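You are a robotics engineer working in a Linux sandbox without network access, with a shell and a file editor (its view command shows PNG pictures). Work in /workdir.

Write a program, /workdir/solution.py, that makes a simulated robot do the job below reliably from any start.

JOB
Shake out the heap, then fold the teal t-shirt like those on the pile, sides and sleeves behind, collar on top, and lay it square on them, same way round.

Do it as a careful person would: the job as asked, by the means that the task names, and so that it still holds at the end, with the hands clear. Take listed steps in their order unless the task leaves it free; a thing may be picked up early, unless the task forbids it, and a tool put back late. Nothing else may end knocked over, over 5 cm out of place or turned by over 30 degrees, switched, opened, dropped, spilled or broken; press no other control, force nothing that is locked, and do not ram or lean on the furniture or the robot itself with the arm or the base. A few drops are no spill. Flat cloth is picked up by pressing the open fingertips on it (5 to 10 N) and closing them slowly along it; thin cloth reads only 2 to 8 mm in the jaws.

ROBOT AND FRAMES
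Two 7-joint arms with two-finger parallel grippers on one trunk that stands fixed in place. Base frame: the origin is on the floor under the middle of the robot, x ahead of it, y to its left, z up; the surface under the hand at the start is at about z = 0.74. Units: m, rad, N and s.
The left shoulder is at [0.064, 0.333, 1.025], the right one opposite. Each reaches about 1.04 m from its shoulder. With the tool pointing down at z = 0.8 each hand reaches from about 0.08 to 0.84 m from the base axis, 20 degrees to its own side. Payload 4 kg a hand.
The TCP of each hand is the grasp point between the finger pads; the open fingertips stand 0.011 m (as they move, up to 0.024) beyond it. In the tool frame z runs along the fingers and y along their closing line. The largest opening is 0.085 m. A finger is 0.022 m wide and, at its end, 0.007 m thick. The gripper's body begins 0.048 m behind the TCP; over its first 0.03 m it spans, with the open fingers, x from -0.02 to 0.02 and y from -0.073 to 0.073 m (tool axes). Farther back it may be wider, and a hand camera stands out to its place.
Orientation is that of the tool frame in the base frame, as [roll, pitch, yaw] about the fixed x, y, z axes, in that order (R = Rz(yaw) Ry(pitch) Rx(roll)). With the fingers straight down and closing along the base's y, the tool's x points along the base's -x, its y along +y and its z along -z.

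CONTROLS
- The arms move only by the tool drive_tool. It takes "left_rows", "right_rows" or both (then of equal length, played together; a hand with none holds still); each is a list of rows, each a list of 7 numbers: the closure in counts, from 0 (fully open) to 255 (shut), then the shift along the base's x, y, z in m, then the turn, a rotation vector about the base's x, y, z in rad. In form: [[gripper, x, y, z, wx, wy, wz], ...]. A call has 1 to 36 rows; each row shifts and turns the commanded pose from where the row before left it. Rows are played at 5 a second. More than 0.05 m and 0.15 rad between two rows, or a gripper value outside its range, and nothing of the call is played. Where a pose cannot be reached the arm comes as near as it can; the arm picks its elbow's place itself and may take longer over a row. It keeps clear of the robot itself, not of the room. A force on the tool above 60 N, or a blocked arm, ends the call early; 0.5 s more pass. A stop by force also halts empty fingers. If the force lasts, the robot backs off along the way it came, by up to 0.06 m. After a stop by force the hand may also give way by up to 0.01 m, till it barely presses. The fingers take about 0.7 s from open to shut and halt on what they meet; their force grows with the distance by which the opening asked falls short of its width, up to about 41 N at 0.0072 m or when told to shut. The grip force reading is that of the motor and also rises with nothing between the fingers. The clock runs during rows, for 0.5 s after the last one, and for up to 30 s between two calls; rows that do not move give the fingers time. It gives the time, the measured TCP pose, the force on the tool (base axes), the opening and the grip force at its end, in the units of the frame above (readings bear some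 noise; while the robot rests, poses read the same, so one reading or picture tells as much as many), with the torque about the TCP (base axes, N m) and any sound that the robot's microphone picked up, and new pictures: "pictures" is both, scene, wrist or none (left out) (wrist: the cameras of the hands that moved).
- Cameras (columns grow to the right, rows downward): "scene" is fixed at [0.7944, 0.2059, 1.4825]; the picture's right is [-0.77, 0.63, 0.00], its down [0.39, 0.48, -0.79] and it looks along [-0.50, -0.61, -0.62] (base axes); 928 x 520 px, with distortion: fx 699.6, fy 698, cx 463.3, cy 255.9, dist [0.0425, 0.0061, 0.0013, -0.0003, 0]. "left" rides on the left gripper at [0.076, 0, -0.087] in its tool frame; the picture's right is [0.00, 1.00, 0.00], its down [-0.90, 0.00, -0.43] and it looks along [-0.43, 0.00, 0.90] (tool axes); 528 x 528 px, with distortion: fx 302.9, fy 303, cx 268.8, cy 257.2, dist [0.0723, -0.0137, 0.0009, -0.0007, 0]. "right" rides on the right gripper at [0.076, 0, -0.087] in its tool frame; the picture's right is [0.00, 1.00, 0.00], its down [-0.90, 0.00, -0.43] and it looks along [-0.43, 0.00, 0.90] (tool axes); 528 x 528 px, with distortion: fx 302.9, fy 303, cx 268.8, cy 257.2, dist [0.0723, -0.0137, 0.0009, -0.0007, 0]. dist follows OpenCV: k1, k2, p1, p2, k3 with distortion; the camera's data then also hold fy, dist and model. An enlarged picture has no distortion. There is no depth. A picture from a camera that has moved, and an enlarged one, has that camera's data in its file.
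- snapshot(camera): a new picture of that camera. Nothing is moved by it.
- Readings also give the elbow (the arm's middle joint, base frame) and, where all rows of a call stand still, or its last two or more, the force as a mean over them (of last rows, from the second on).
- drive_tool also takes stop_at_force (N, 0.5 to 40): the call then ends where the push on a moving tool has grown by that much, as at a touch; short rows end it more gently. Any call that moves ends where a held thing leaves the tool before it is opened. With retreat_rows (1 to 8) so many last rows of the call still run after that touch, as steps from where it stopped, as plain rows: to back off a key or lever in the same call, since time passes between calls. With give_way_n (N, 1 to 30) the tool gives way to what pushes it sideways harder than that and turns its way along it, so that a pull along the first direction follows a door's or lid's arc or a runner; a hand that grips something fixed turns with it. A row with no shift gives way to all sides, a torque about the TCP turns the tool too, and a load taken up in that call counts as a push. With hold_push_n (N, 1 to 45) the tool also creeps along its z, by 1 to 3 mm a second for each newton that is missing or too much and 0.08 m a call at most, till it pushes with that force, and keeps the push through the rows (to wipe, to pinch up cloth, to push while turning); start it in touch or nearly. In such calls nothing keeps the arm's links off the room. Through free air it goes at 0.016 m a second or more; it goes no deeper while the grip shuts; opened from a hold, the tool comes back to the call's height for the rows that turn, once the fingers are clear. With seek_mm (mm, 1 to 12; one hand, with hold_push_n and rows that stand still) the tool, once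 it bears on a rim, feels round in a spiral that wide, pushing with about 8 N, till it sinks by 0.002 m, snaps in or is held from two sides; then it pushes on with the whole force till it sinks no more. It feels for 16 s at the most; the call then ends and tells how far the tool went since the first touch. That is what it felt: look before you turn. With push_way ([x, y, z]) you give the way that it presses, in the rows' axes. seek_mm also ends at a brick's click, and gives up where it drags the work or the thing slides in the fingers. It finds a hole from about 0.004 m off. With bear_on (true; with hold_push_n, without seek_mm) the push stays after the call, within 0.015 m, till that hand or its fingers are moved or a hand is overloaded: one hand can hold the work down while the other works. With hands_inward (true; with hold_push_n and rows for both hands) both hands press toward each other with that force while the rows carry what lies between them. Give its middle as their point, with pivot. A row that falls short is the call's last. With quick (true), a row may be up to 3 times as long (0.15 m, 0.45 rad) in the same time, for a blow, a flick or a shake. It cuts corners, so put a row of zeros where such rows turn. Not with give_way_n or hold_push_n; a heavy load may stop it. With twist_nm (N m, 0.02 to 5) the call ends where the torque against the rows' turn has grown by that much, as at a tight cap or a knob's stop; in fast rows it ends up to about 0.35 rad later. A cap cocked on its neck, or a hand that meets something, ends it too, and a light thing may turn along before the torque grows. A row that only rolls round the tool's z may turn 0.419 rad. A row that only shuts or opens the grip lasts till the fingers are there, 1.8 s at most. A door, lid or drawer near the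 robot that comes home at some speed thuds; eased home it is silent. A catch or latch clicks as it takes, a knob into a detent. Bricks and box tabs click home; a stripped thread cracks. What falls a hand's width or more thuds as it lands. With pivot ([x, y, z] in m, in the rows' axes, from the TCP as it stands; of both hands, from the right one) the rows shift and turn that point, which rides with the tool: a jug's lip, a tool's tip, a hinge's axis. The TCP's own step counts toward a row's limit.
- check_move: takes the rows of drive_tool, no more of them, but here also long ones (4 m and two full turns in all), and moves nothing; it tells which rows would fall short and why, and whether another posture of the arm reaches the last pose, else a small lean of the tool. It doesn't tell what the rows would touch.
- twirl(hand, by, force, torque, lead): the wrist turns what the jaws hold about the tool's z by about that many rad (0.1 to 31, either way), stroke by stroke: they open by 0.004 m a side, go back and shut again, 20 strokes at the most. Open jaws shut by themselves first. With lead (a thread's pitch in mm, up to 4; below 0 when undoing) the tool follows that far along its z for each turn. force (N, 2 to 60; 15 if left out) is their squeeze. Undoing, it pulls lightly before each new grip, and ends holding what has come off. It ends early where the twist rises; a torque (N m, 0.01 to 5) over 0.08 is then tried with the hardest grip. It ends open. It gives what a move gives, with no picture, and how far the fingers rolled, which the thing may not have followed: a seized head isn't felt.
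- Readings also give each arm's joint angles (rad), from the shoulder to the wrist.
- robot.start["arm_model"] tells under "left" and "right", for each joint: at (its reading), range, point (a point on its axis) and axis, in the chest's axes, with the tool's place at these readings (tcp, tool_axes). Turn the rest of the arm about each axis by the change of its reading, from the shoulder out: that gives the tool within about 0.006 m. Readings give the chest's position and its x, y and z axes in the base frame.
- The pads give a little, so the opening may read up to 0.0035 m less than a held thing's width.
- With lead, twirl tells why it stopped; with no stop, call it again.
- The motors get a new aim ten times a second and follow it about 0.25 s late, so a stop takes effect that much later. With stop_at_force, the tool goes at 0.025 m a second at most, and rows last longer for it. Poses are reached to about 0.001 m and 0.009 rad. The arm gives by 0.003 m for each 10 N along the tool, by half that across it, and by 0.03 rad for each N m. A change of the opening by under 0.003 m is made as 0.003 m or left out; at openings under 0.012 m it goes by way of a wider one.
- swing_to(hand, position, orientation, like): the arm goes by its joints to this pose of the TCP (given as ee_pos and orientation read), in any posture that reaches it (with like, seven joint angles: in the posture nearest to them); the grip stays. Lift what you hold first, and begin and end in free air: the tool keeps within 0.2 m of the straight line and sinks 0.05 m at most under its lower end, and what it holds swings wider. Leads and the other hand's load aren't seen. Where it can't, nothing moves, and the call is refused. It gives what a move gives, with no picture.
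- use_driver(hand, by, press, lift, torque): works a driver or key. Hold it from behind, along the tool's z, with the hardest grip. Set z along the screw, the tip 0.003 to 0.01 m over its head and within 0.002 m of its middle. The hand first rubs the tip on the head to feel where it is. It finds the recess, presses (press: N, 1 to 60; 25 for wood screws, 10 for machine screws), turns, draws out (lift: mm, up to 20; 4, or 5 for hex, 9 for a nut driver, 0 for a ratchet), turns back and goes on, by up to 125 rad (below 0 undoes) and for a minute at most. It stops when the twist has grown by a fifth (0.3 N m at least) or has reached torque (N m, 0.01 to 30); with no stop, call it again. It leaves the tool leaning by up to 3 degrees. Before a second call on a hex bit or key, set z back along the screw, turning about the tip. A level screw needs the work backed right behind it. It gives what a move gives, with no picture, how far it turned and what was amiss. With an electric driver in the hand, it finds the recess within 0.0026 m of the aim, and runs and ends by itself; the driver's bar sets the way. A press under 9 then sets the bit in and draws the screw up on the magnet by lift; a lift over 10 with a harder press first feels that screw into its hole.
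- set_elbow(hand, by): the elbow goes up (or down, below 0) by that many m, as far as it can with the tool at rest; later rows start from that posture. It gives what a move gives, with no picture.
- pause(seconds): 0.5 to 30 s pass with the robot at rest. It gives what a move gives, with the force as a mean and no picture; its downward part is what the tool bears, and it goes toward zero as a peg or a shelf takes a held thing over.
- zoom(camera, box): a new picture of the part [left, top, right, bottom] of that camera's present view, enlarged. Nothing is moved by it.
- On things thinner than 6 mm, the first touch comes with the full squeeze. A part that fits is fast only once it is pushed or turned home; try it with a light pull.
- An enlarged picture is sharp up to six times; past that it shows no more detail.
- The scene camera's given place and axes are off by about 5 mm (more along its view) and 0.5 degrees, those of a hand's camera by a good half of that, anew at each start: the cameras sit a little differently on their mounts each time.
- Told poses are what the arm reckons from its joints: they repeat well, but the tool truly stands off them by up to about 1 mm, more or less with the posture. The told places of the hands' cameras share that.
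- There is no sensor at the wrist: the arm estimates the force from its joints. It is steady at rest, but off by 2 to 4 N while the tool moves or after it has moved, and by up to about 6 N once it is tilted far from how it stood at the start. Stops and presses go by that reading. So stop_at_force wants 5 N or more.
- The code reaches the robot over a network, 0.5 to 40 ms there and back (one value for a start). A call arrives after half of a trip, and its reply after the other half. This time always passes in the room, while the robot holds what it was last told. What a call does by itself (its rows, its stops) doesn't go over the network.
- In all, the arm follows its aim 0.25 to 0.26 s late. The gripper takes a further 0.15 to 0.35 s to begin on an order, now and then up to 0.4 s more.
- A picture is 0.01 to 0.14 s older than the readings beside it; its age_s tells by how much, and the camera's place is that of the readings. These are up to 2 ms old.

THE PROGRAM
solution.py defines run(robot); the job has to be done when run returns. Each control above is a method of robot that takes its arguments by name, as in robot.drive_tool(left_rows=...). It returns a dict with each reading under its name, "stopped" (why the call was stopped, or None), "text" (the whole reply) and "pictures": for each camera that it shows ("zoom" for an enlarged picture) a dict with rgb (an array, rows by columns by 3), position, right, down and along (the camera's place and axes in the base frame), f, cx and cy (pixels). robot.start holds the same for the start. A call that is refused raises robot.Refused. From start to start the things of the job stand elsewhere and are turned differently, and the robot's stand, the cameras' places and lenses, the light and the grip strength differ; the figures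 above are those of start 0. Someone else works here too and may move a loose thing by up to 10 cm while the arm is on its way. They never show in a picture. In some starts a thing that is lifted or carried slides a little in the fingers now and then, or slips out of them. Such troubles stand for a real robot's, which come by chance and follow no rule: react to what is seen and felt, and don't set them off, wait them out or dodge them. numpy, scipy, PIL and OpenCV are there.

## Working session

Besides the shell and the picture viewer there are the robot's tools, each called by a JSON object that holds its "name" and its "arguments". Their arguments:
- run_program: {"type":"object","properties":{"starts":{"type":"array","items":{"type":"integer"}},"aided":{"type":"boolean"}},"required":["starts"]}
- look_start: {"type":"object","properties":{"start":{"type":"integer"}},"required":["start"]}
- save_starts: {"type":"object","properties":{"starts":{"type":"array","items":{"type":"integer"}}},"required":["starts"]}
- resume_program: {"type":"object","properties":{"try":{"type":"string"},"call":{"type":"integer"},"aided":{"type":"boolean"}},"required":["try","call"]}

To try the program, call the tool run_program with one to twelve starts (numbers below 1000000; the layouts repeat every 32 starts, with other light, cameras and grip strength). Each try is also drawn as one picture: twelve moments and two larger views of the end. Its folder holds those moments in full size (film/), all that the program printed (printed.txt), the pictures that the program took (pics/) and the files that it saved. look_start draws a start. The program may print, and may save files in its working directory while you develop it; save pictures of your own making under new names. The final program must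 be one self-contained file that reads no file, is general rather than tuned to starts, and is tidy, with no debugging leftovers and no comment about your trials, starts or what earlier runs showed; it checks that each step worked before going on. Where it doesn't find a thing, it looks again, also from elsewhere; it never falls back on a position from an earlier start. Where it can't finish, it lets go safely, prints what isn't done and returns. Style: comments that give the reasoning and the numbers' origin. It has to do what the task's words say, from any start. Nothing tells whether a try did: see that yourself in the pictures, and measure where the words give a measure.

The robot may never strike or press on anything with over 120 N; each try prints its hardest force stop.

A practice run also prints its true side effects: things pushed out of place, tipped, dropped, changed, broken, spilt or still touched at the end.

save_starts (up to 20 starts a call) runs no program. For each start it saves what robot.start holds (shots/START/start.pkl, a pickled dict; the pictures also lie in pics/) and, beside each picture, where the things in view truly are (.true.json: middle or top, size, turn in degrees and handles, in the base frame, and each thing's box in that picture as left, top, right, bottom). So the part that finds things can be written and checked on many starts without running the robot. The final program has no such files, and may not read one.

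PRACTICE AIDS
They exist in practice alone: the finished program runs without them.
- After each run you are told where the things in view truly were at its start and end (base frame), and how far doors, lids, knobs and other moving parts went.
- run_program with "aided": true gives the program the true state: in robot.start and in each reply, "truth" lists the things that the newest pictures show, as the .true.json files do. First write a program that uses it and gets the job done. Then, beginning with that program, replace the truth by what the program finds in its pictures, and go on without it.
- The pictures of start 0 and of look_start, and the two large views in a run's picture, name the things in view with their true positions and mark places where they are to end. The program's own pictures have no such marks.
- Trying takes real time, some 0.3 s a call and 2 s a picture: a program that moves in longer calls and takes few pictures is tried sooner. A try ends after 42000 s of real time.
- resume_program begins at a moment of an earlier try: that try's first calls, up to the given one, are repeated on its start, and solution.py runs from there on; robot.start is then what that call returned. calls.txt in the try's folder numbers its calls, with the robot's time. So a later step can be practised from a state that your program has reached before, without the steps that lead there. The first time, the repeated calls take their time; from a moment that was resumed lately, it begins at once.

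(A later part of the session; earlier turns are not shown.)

```bash
cd /workdir; wc -l fold.py; sed -n 1,420p fold.py
```

```text
897 fold.py
"""Shake out a heaped t-shirt, fold it like those on the pile and lay it on them.

Opening.  Whatever point of a shirt is held, the cloth that hangs lowest is a hem
corner or a sleeve, and from either of those it is the other one across the
diagonal.  So the hands take the lowest tip in turn; the tip is first trailed onto
the table, where one picture gives its place.  Laid down from the diagonal, the shirt
shows the shoulder above the held hem corner, and from that side it hangs flat.

Folding.  Cloth that is lifted along a line falls into a fold on that line.  The
shirt is lifted by the cross fold, which puts the hem behind, and then by one side
fold, which puts that side and sleeve behind.  The other side goes under as the shirt
is lowered onto the pile in a zigzag.

Lengths are in m and angles in degrees.  A garment's own axes are x towards its collar
and y to the left of that, seen from above.
"""
import cv2
import numpy as np
from scipy.optimize import least_squares
from scipy.spatial.transform import Rotation

HANDS = ('left', 'right')
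OTHER = {'left': 'right', 'right': 'left'}
TABLE = 0.74
PILE_TOP = TABLE + 0.044        # a board of 0.006 and two shirts of 0.019 each

# The arm's links, from its model.  Poses are planned for the fingertips, where the
# cloth leaves the hand; they stand 0.011 to 0.024 beyond the TCP.
UPPER_ARM, FOREARM, WRIST_TO_TCP, TCP_TO_TIP = 0.42, 0.314, 0.309, 0.022
WIDE = 0.085
MOST_ROWS = 11                  # short calls, so that a lost grip is noticed soon
EMPTY = 0.0008                  # shut jaws read 0, one layer of jersey 0.0012


def mirrored(half):
    half = np.array(half, float)
    return np.vstack([half, half[::-1] * [1, -1]])


# Outlines measured in pictures from above, with the middle of the print as origin.
HEM, SEAM, COLLAR = -0.37, 0.23, 0.252
CROSS_FOLD, SIDE_FOLD = -0.113, 0.137
SHOULDER = (0.202, 0.222)
NECK = [(0.235, 0.085), (COLLAR, 0.072), (0.238, 0.04)]
SLEEVE_TIP = (0.10, 0.347)
SLEEVE = [(0.015, SEAM), (-0.012, 0.255), SLEEVE_TIP]
SHIRT = mirrored([(HEM, SEAM), *SLEEVE, SHOULDER, *NECK])
HALVED = mirrored([(CROSS_FOLD, SEAM), *SLEEVE, SHOULDER, *NECK])
FOLDED = mirrored([(-0.109, 0.138), (0.216, 0.138), (0.228, 0.085), (0.242, 0.072), (0.23, 0.04)])
PRINT_AREA = 0.013              # its yellow part, in square metres
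DIAGONAL = 0.74                 # from a hem corner to the far sleeve
TIP_INSET = 0.03
PINCH_WIDTH = 0.05
FOLD_PINCH_WIDTH = 0.05
PUSH = 9
OVERLAY = 0.05
INWARD = 0.9
HALVED_TURN = -20


class Setback(Exception):
    """A step did not work; the shirt has to be put down and looked at afresh."""


def heading(angle):
    return np.array([np.cos(np.radians(angle)), np.sin(np.radians(angle))])


def bearing(vector):
    return np.degrees(np.arctan2(vector[1], vector[0]))


def wrapped(angle):
    return (angle + 180) % 360 - 180


def placed(pose, points):
    """Points in a garment's own axes, for the garment at pose (x, y, angle)."""
    c, s = heading(pose[2])
    return np.asarray(points, float) @ [[c, s], [-s, c]] + pose[:2]


def own(pose, points):
    """The inverse of placed."""
    c, s = heading(pose[2])
    return (np.asarray(points, float) - pose[:2]) @ [[c, -s], [s, c]]


# ------------------------------------------------------------------------ vision

CELL = 0.0025
ORIGIN = np.array([0.1, -0.85])
GRID = np.stack(np.meshgrid(np.arange(400), np.arange(600), indexing='ij'), -1) * CELL + ORIGIN


def project(picture, points):
    """The pixels of base frame points."""
    p = points - np.asarray(picture['position'])
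    depth = p @ picture['along']
    x, y = (p @ picture[axis] / np.maximum(depth, 1e-3) for axis in ('right', 'down'))
    x, y = np.clip(x, -1.6, 1.6), np.clip(y, -1.6, 1.6)     # the lens model ends there
    k1, k2, p1, p2, k3 = picture.get('dist', np.zeros(5))
    r2 = x * x + y * y
    gain = 1 + r2 * (k1 + r2 * (k2 + r2 * k3))
    u = (x * gain + 2 * p1 * x * y + p2 * (r2 + 2 * x * x)) * picture['f'] + picture['cx']
    v = (y * gain + 2 * p2 * x * y + p1 * (r2 + 2 * y * y)) * picture.get('fy', picture['f']) + picture['cy']
    return u.astype(np.float32), v.astype(np.float32)


def disc(radius):
    return cv2.getStructuringElement(cv2.MORPH_ELLIPSE, (2 * round(radius / CELL) + 1,) * 2)


def area_of(outline, margin=0.0):
    """The cells that an outline covers, grown or shrunk by a margin."""
    cells = np.zeros(GRID.shape[:2], np.uint8)
    corners = (np.asarray(outline) - ORIGIN)[:, ::-1] / CELL
    cv2.fillPoly(cells, [np.round(corners).astype(np.int32)], 1)
    return (cv2.dilate if margin > 0 else cv2.erode)(cells, disc(abs(margin))) > 0


def blobs(cells, least):
    """The connected parts of at least that area, the largest first."""
    count, labels, stats, _ = cv2.connectedComponentsWithStats(cells.astype(np.uint8))
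    sizes = stats[:, cv2.CC_STAT_AREA] * CELL ** 2
    return [labels == i for i in sorted(range(1, count), key=lambda i: -sizes[i]) if sizes[i] >= least]


def sample(image, points):
    """Values of a map at points between its cells."""
    at = np.clip((np.asarray(points) - ORIGIN) / CELL, 0, np.array(image.shape) - 1.001)
    i, j = at.astype(int).T
    a, b = (at % 1).T
    return ((image[i, j] * (1 - b) + image[i, j + 1] * b) * (1 - a)
            + (image[i + 1, j] * (1 - b) + image[i + 1, j + 1] * b) * a)


def along_edges(outline, step=0.008):
    return np.vstack([np.linspace(a, b, max(1, round(np.linalg.norm(b - a) / step)), endpoint=False)
                      for a, b in zip(outline, np.roll(outline, -1, 0))])


class Photo:
    """A picture from an open hand, with what is needed to leave the robot out of it."""

    def __init__(self, picture, other_arm):
        self.picture = picture
        self.eye = np.asarray(picture['position'])
        self.other_arm = other_arm      # as balls: (middle, radius)
        rgb = cv2.GaussianBlur(np.asarray(picture['rgb'], np.float32), (0, 0), 0.8) + 1
        v, u = np.indices(rgb.shape[:2])
        u, v = (u - picture['cx']) / picture['f'], (v - picture['cy']) / picture['f']
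        # The open fingers reach into the picture's lower corners, the palm into its bottom.
        clear = ~((v > 0.11) & (abs(u) > 0.31) | (v > 0.55))
        self.clear = clear.astype(np.uint8)
        # Table and walls are near grey, so they give the colour cast.
        grey = clear & (rgb.min(2) > 0.62 * rgb.max(2)) & (rgb.min(2) > 60)
        cast = np.median(rgb[grey], 0) if grey.sum() > 2000 else np.ones(3)
        self.rgb = rgb / (cast / cast.mean()).astype(np.float32)


class TopView:
    """The photos merged into a map of the level plane at one height."""

    def __init__(self, photos, height):
        plane = np.dstack([GRID, np.full(GRID.shape[:2], height)])
        best = np.zeros(GRID.shape[:2])
        self.rgb = np.ones(plane.shape, np.float32)
        for photo in photos:
            u, v = project(photo.picture, plane)
            ray = plane - photo.eye
            ray /= np.linalg.norm(ray, axis=2, keepdims=True)
            # The steepest view counts, since it shifts raised cloth the least.
            steep = -ray[..., 2] * cv2.remap(photo.clear, u, v, cv2.INTER_NEAREST)
            for middle, radius in photo.other_arm:
                offset = middle - photo.eye
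                steep[ray @ offset > np.sqrt(max(offset @ offset - radius ** 2, 0))] = 0
            seen = cv2.remap(photo.rgb, u, v, cv2.INTER_LINEAR, borderMode=cv2.BORDER_REPLICATE)
            self.rgb[steep > best] = seen[steep > best]
            best = np.maximum(best, steep)
        self.known = best > 0.5
        red, green, blue = self.rgb.transpose(2, 0, 1)
        # Red over the other two is 0.45 to 0.7 in the teal cloth, over 0.85 elsewhere.
        teal = self.known & (red < 0.39 * (green + blue)) & (green + blue > 2 * red + 16)
        teal = cv2.morphologyEx(teal.astype(np.uint8), cv2.MORPH_OPEN, disc(CELL)) > 0
        # Yellow with cloth round it is the print; the white parts of that are holes to fill.
        yellow = self.known & (blue < 0.66 * green) & (red > green) & (red > 60)
        self.print = np.zeros_like(teal)
        for blob in blobs(yellow, 0.0004):
            rim = (cv2.dilate(blob.astype(np.uint8), disc(0.015)) > 0) & ~blob & self.known
            if teal[rim].mean() > 0.3:
                self.print |= blob
        cloth = cv2.morphologyEx((teal | self.print).astype(np.uint8), cv2.MORPH_CLOSE, disc(0.005))
        contours, _ = cv2.findContours(cloth, cv2.RETR_EXTERNAL, cv2.CHAIN_APPROX_SIMPLE)
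        self.cloth = (cv2.drawContours(cloth, contours, -1, 1, -1) > 0) & self.known

    def hide(self, cells):
        self.known = self.known & ~cells
        self.cloth = self.cloth & ~cells
        self.print = self.print & ~cells
        return self

    def fit(self, outline, guesses):
        """The pose that lays an outline on the cloth's edges, and the share of it that agrees."""
        bare = cv2.dilate((self.known & ~self.cloth).astype(np.uint8), disc(CELL)) > 0
        edge = self.cloth & bare
        gap = cv2.distanceTransform((~edge).astype(np.uint8), cv2.DIST_L2, 5) * CELL
        known = cv2.erode(self.known.astype(np.uint8), disc(0.005)).astype(np.float32)
        points = along_edges(outline)

        def agreement(pose, within):
            at = placed(pose, points)
            seen = sample(known, at)
            # Points that can't be seen count a little against a pose.
            return (seen * np.clip(1.5 - sample(gap, at) / within, 0, 1)).sum() / (seen.sum() + 15)

        pose = np.array(max(guesses, key=lambda guess: agreement(np.array(guess), 0.02)), float)
        for scale in (0.015, 0.004):
            seen = points[sample(known, placed(pose, points)) > 0.5]
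            if len(seen) > 10:
                pose = least_squares(lambda p: sample(gap, placed(p, seen)), pose, loss='cauchy', f_scale=scale,
                                     x_scale=[0.01, 0.01, 3], diff_step=None, max_nfev=40).x
        return pose, agreement(pose, 0.008)

    def search(self, outline):
        """For each turn of an outline, the place where it covers the most cloth and the least table."""
        coarse = 4
        votes = np.where(self.cloth, 1, -1).astype(np.float32) * self.known
        votes = cv2.resize(votes, None, fx=1 / coarse, fy=1 / coarse, interpolation=cv2.INTER_AREA)
        reach = int(np.linalg.norm(outline, axis=1).max() / (coarse * CELL)) + 1
        found = []
        for angle in range(-180, 180, 5):
            stencil = np.zeros((2 * reach + 1,) * 2, np.float32)
            corners = placed(np.array([0, 0, angle]), outline)[:, ::-1] / (coarse * CELL) + reach
            cv2.fillPoly(stencil, [np.round(corners).astype(np.int32)], 1)
            score = cv2.filter2D(votes, -1, stencil, borderType=cv2.BORDER_CONSTANT)
            cell = np.array(np.unravel_index(score.argmax(), score.shape))
            found.append((score.max(), [*(ORIGIN + (cell * coarse + (coarse - 1) / 2) * CELL), angle]))
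        found.sort(key=lambda entry: -entry[0])
        return [pose for score, pose in found if score >= 0.9 * found[0][0]] or [found[0][1]]

    def prints(self):
        """The middles of the prints that show nearly whole."""
        joined = cv2.morphologyEx(self.print.astype(np.uint8), cv2.MORPH_CLOSE, disc(0.005))
        return [GRID[blob].mean(0) for blob in blobs(joined, 0.8 * PRINT_AREA)]

    def clearance(self):
        """How far each cell lies from bare table."""
        return cv2.distanceTransform((self.cloth | ~self.known).astype(np.uint8), cv2.DIST_L2, 5) * CELL

    def covered(self, outline):
        """The share of the visible cells inside an outline that show cloth."""
        inside = area_of(outline, -0.008) & self.known
        return self.cloth[inside].sum() / max(inside.sum(), 1)


def find_pile(photos):
    """The pose of the pile's top shirt, or None."""
    view = TopView(photos, PILE_TOP)
    fits = [view.fit(FOLDED, [(*middle, angle) for angle in range(-180, 180, 4)]) for middle in view.prints()]
    pose, agreement = max(fits, key=lambda fit: fit[1], default=(None, 0))
    return pose if agreement > 0.55 else None


def find_wall(photo, pile):
    """The y of the wall on the right: the longest straight step in colour that runs along x."""
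    view = TopView([photo], TABLE)
    view.hide(cv2.dilate(view.cloth.astype(np.uint8), disc(0.03)) > 0)
    colour = cv2.GaussianBlur(np.log(view.rgb), (0, 0), 1)
    usable = cv2.erode(view.known.astype(np.uint8), disc(0.015)) > 0
    usable &= (abs(GRID[..., 0] - pile[0] - 0.25) < 0.3) & (abs(GRID[..., 1] - pile[1] + 0.7) < 0.17)
    # Shadows change the brightness gradually and leave the tint, so the tint weighs more.
    step = np.roll(colour, 2, 1) - np.roll(colour, -2, 1)
    step = np.dstack([step.mean(2), 4 * (step[..., 0] - step[..., 2])]) * usable[..., None]
    strength = np.linalg.norm(step.sum(0), axis=1) / (usable.sum(0) + 30)
    return GRID[0, strength.argmax(), 1] if strength.max() > 0.04 else None


# ------------------------------------------------------------------------ motion

def spot(xy, z, yaw, tilt=0.0):
    """A waypoint: the fingertips' place, the camera's side, and the outward tilt that is wanted."""
    return np.array([xy[0], xy[1], z, yaw, tilt], float)


class Arms:
    """Moves the hands along waypoints and watches what they hold."""

    def __init__(self, robot):
        self.robot = robot
        self.state = dict(robot.start)
        chest = np.array(self.state['chest position'])
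        self.shoulder = {hand: chest + self.state['arm_model'][hand]['point'][1] for hand in HANDS}
        self.opening = dict.fromkeys(HANDS, WIDE)
        self.holding = set()
        self.at = {}

    def call(self, name, **arguments):
        try:
            reply = getattr(self.robot, name)(**arguments)
        except self.robot.Refused as refusal:
            reply = dict(self.robot.pause(seconds=0.5), stopped=f'refused: {refusal}')
        self.state.update(reply)
        return reply

    def tcp(self, hand):
        return np.array(self.state[hand + '_ee_pos']), Rotation.from_euler('xyz', self.state[hand + '_orientation'])

    def tip(self, hand):
        position, turn = self.tcp(hand)
        return position + turn.apply([0, 0, TCP_TO_TIP])

    def outward(self, hand, xy):
        return bearing(np.asarray(xy) - self.shoulder[hand][:2])

    def facing(self, hand, xy, z, tilt=0.0):
        """A waypoint with the camera on the far side, where the wrist is in the middle of its range."""
        return spot(xy, z, self.outward(hand, xy), tilt)

    def pose(self, hand, point):
        """The TCP pose for a waypoint.  The tool tilts in the arm's plane, as little as the joints allow."""
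        offset = point[:3] - self.shoulder[hand]
        tilt = np.radians(np.arange(-25, 95, 0.25))
        out = np.hypot(*offset[:2]) - (WRIST_TO_TCP + TCP_TO_TIP) * np.sin(tilt)
        up = offset[2] + (WRIST_TO_TCP + TCP_TO_TIP) * np.cos(tilt)
        span = np.hypot(out, up)
        forearm = np.arctan2(out, up) + np.arccos(
            np.clip((span ** 2 + FOREARM ** 2 - UPPER_ARM ** 2) / (2 * span * FOREARM), -1, 1))
        # The elbow allows spans from 0.24 to 0.73 and the wrist bends by 2.04 rad; keep some reserve.
        beyond = (np.maximum(span - 0.70, 0) + np.maximum(0.26 - span, 0)
                  + 0.2 * np.maximum(np.pi - tilt - forearm - 1.92, 0))
        tilt = tilt[np.argmin(100 * beyond + abs(tilt - np.radians(point[4])))]
        axis = np.append(heading(bearing(offset) - 90), 0)
        turn = Rotation.from_rotvec(axis * tilt) * Rotation.from_euler('xz', [180, point[3]], degrees=True)
        return point[:3] - turn.apply([0, 0, TCP_TO_TIP]), turn

    def row(self, hand, shift=(0, 0, 0), turn=(0, 0, 0)):
        return [float(value) for value in (255 * max(1 - self.opening[hand] / WIDE, 0), *shift, *turn)]

    def drive(self, rows, **options):
        return self.call('drive_tool', **{hand + '_rows': rows[hand] for hand in rows}, **options)

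    def check_hold(self):
        lost = {hand for hand in self.holding if self.state[hand + '_width'] < EMPTY}
        self.holding -= lost
        if lost:
            raise Setback('no cloth in the %s hand' % ' and '.join(sorted(lost)))

    def move(self, paths, speed=0.25):
        """Take each hand through its waypoints; the hands reach their nth waypoints together."""
        track = {hand: [self.at[hand]] for hand in paths}
        for leg in range(max(map(len, paths.values()))):
            ends = {hand: (track[hand][-1], path[min(leg, len(path) - 1)]) for hand, path in paths.items()}
            length = max(np.linalg.norm((b - a)[:3]) for a, b in ends.values())
            for count in range(int(length / (0.2 * speed) + 1), 80):
                points = {hand: np.linspace(a, b, count + 1) for hand, (a, b) in ends.items()}
                turns = [Rotation.concatenate([self.pose(hand, p)[1] for p in points[hand]]) for hand in paths]
                if max((turn[1:] * turn[:-1].inv()).magnitude().max() for turn in turns) < 0.28:
                    break
            for hand in paths:
                track[hand] += list(points[hand][1:])
        done, last, stops = 0, len(track[hand]) - 1, 0
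        while done < last:
            upto = done + int(np.ceil((last - done) / np.ceil((last - done) / MOST_ROWS)))
            rows = {}
            for hand in paths:
                poses = [self.tcp(hand)] + [self.pose(hand, p) for p in track[hand][done + 1:upto + 1]]
                rows[hand] = [self.row(hand, q - p, (s * r.inv()).as_rotvec())
                              for (p, r), (q, s) in zip(poses, poses[1:])]
            steps = np.vstack(list(rows.values()))
            quick = (np.linalg.norm(steps[:, 1:4], axis=1).max() > 0.0499
                     or np.linalg.norm(steps[:, 4:], axis=1).max() > 0.1499)
            stopped = self.drive(rows, quick=bool(quick))['stopped']
            misses = [sum(np.linalg.norm(track[hand][i][:3] - self.tip(hand)) for hand in paths)
                      for i in range(done + 1, upto + 1)]
            # A row that can't be reached also ends a call, without counting as a stop.
            stopped = stopped or misses[-1] > 0.03 and 'a hand fell short of its aim'
            done = done + 1 + int(np.argmin(misses)) if stopped else upto
            stops += bool(stopped)
            for hand in paths:
                self.at[hand] = np.append(self.tip(hand), track[hand][done][3:]) if stopped else track[hand][done]
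            self.check_hold()
            if stopped and (stops > 3 or 'force' in stopped or 'block' in stopped):
                raise Setback(stopped)

    def still(self, hands, rows=1, **options):
        """Work the fingers or press, with no shift of the hands' own."""
        return self.drive({hand: [self.row(hand)] * rows for hand in hands}, **options)['stopped']

    def open(self, hands, opening=WIDE):
        self.opening.update(dict.fromkeys(hands, opening))
        self.holding -= set(hands)
        self.still(hands)

    def shut(self, hands):
        """Shut the fingers and check that they hold cloth."""
        self.opening.update(dict.fromkeys(hands, 0))
        for _ in range(3):
            # Rows that stand still would wait long for cloth to stop giving; these rise by a hair.
            self.drive({hand: [self.row(hand, (0, 0, 0.0003))] * 4 for hand in hands})
            if max(self.state[hand + '_width'] for hand in hands) < 0.011:
                break
        self.holding |= set(hands)
        self.check_hold()

    def pinch(self, targets, opening, unsure=0.0):
        """Pick up flat cloth: press the open fingertips on it at the targets and close them along it.

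        Where something may stand higher than the targets, by unsure, the hands feel their way down.
        """
        self.opening.update(dict.fromkeys(targets, opening))
        paths = {}
        for hand, point in targets.items():
            # The fingertips draw back as they open, and tilted ones touch with an edge first.
            slant = np.linalg.norm(self.pose(hand, point)[1].apply([0, 0, 1])[:2])
            gap = 0.0105 - 0.013 * (opening / WIDE) ** 2 + 0.011 * slant + unsure
            paths[hand] = [point + [0, 0, gap + height, 0, 0] for height in (0.08, 0.04, 0.012, 0)]
        self.move(paths, 0.4)
        if unsure:
            count = int(unsure / 0.03) + 1
```

```bash
cd /workdir; cat solution.py; echo ------; cat dry.py; echo ------; cat logbot.py; echo -----
```

```text
import sys; sys.path.insert(0,'/workdir')
import numpy as np, traceback, shutil
import fold, logbot
from logbot import log
fold.print=log
S=(0.033,0.017,0)
V={0:(.05,.05,7,(0,)),1:(.05,.05,9,(0,)),2:(.05,.07,7,S),5:(.035,.05,7,(0,)),9:(.05,.05,6,(0,)),10:(.05,.07,7,(0,)),
   16:(.035,.035,9,(0,)),19:(.05,.05,7,S),23:(.06,.06,7,(0,)),27:(.05,.05,7,(0,)),29:(.05,.05,9,S),31:(.05,.07,9,(0,))}
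def run(robot):
    shutil.copy('/workdir/fold.py','fold_used.txt')
    fold.PINCH_WIDTH,fold.FOLD_PINCH_WIDTH,fold.PUSH,fold.CLOSING=v=V[logbot.start_number()%32]; log('variant',v)
    try: fold.run(logbot.Logged(robot,8400))
    except (Exception,logbot.Abort): log(traceback.format_exc()); print('failed')
------
"""development only: the whole motion sequence with no cloth, never lower than FLOOR"""
import sys; sys.path.insert(0,'/workdir')
import numpy as np, traceback, fold, logbot
from fold import *
from logbot import log
def dry(robot,FLOOR=.91,whole=True,survey=None):
    fold.print=log
    class A(Arms):
        def check_hold(s): pass
        def move(s,paths,speed=.25):
            paths={h:[np.r_[p[:2],max(p[2],FLOOR),p[3:]] for p in P] for h,P in paths.items()}
            try: Arms.move(s,paths,speed)
            except Setback as e: log('SETBACK',e)
            for h in paths:
                if np.linalg.norm(s.at[h][:3]-paths[h][-1][:3])>.01: log('SHORT',h,s.at[h].round(3),paths[h][-1].round(3))
        def pinch(s,targets,opening,unsure=0): s.opening.update(dict.fromkeys(targets,opening)); s.move({h:[p+[0,0,.09,0,0],p] for h,p in targets.items()},.4)
    class J(Job):
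        def take_extreme(s,hand,direction,watch):
            a=s.arms; a.move({hand:[watch]},.4); xy=s.next or a.at[OTHER[hand]][:2]+direction*.36; s.next=None; s.pinch({hand:a.facing(hand,xy,TABLE)})
        def take_photos(s):
            if s.pile is None: Job.take_photos(s)
    j=J(robot); j.arms=a=A(robot); j.next=None
    if survey: survey(j)
    else: j.survey()
    log('pile',j.pile.round(3),'wall',j.wall,'near',j.near)
    if not whole: return
    y=j.right; a.move({**j.waiting(),'right':[a.facing('right',(.55,y+.16),z,t) for z,t in((1.02,20),(.82,0))]},.4)
    j.trail('right',.58); a.open(['right']); j.trail('left',DIAGONAL)
    j.lay(.64,.46,y+.105,max(j.near+.02,j.pile[0]-.11)); e=a.at['right'][0]; a.release(['right']); w=spot((e+.27,y+.36),1.15,0,20)
    a.move({'right':[spot((.5,y+.2),1.,0),w]},.4); j.next=(e+.43,y+.52); j.take_extreme('right',None,w); j.lay_flat(); j.look()
    pose=np.array([j.near+.25,y+.31,-78.])
    class V: cloth=area_of(placed(pose,SHIRT)).astype(float)
    j.fold_across(V,pose); j.look()
    pose=np.r_[np.array([max(j.near+.03,.31),y+.265])+.205*heading(70)+.113*heading(-20),-20.]
    j.fold_onto_pile(V,pose); j.look()
------
"""development only: a robot proxy that logs every call and adds scene pictures"""
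import numpy as np, time, pickle, os, builtins, traceback, sys
class Abort(BaseException): pass
def log(*a):
    with open('log.txt','a') as f: builtins.print(*a,file=f)
class Logged:
    def __init__(s,robot,wall_limit=9000,scene=True):
        s.r=robot; s.start=robot.start; s.Refused=robot.Refused; s.n=0; s.t0=time.time(); s.L=[]; s.limit=wall_limit; s.scene=scene; s.T=None
    def __getattr__(s,name):
        def call(**k):
            if time.time()-s.t0>s.limit: raise Abort('wall time')
            where='<'.join(f.name for f in traceback.extract_stack()[::-1] if f.filename.endswith(('fold.py','solution.py')) and f.name not in('call','drive','run','<listcomp>','<dictcomp>'))
            if name=='drive_tool' and s.scene: k.setdefault('pictures','scene')
            s.n+=1; t=time.time()
            try: r=getattr(s.r,name)(**k)
            except s.Refused as e: log(f'#{s.n} {name} {where} REFUSED {e}'); s.L.append((name,k,None,where)); raise
            s.L.append((name,k,{a:b for a,b in r.items() if a!='pictures'},where)); pickle.dump(s.L,open('log.pkl','wb'))
            n=len(k.get('left_rows',k.get('right_rows',[])))
            log(f"#{s.n} {name}[{n}] {where} t={r.get('time')} wall={time.time()-s.t0:.0f}(+{time.time()-t:.0f}) stop={r.get('stopped')}")
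            if name not in('snapshot','zoom'):
                for h in('left','right'):
                    if name=='drive_tool' and h+'_rows' not in k and r[h+'_width']>0.02: continue
                    log('   ',h[0],r[h+'_ee_pos'],'w',r[h+'_width'],'F',r[h+'_contact_force'],'q',np.round(r[h+'_joint angles'],2).tolist(),'e',np.round(r[h+'_elbow'],2).tolist())
                for l in r['text'].split('\n'):
                    if (':' not in l or l.split(':')[0] not in r) and 'allow a turn' not in l and l.strip() and 'picture' not in l: log('    >',l[:240])
            for t in r.get('truth',[]):
                if t['name']=='teal t-shirt': s.T=t; log('    T',t.get('own_corners'),t.get('neck'),t.get('lies_open'),t.get('top_z'))
            return r
        return call
def start_number(): return int(os.getcwd().split('start')[-1].split('_')[0])
-----
```

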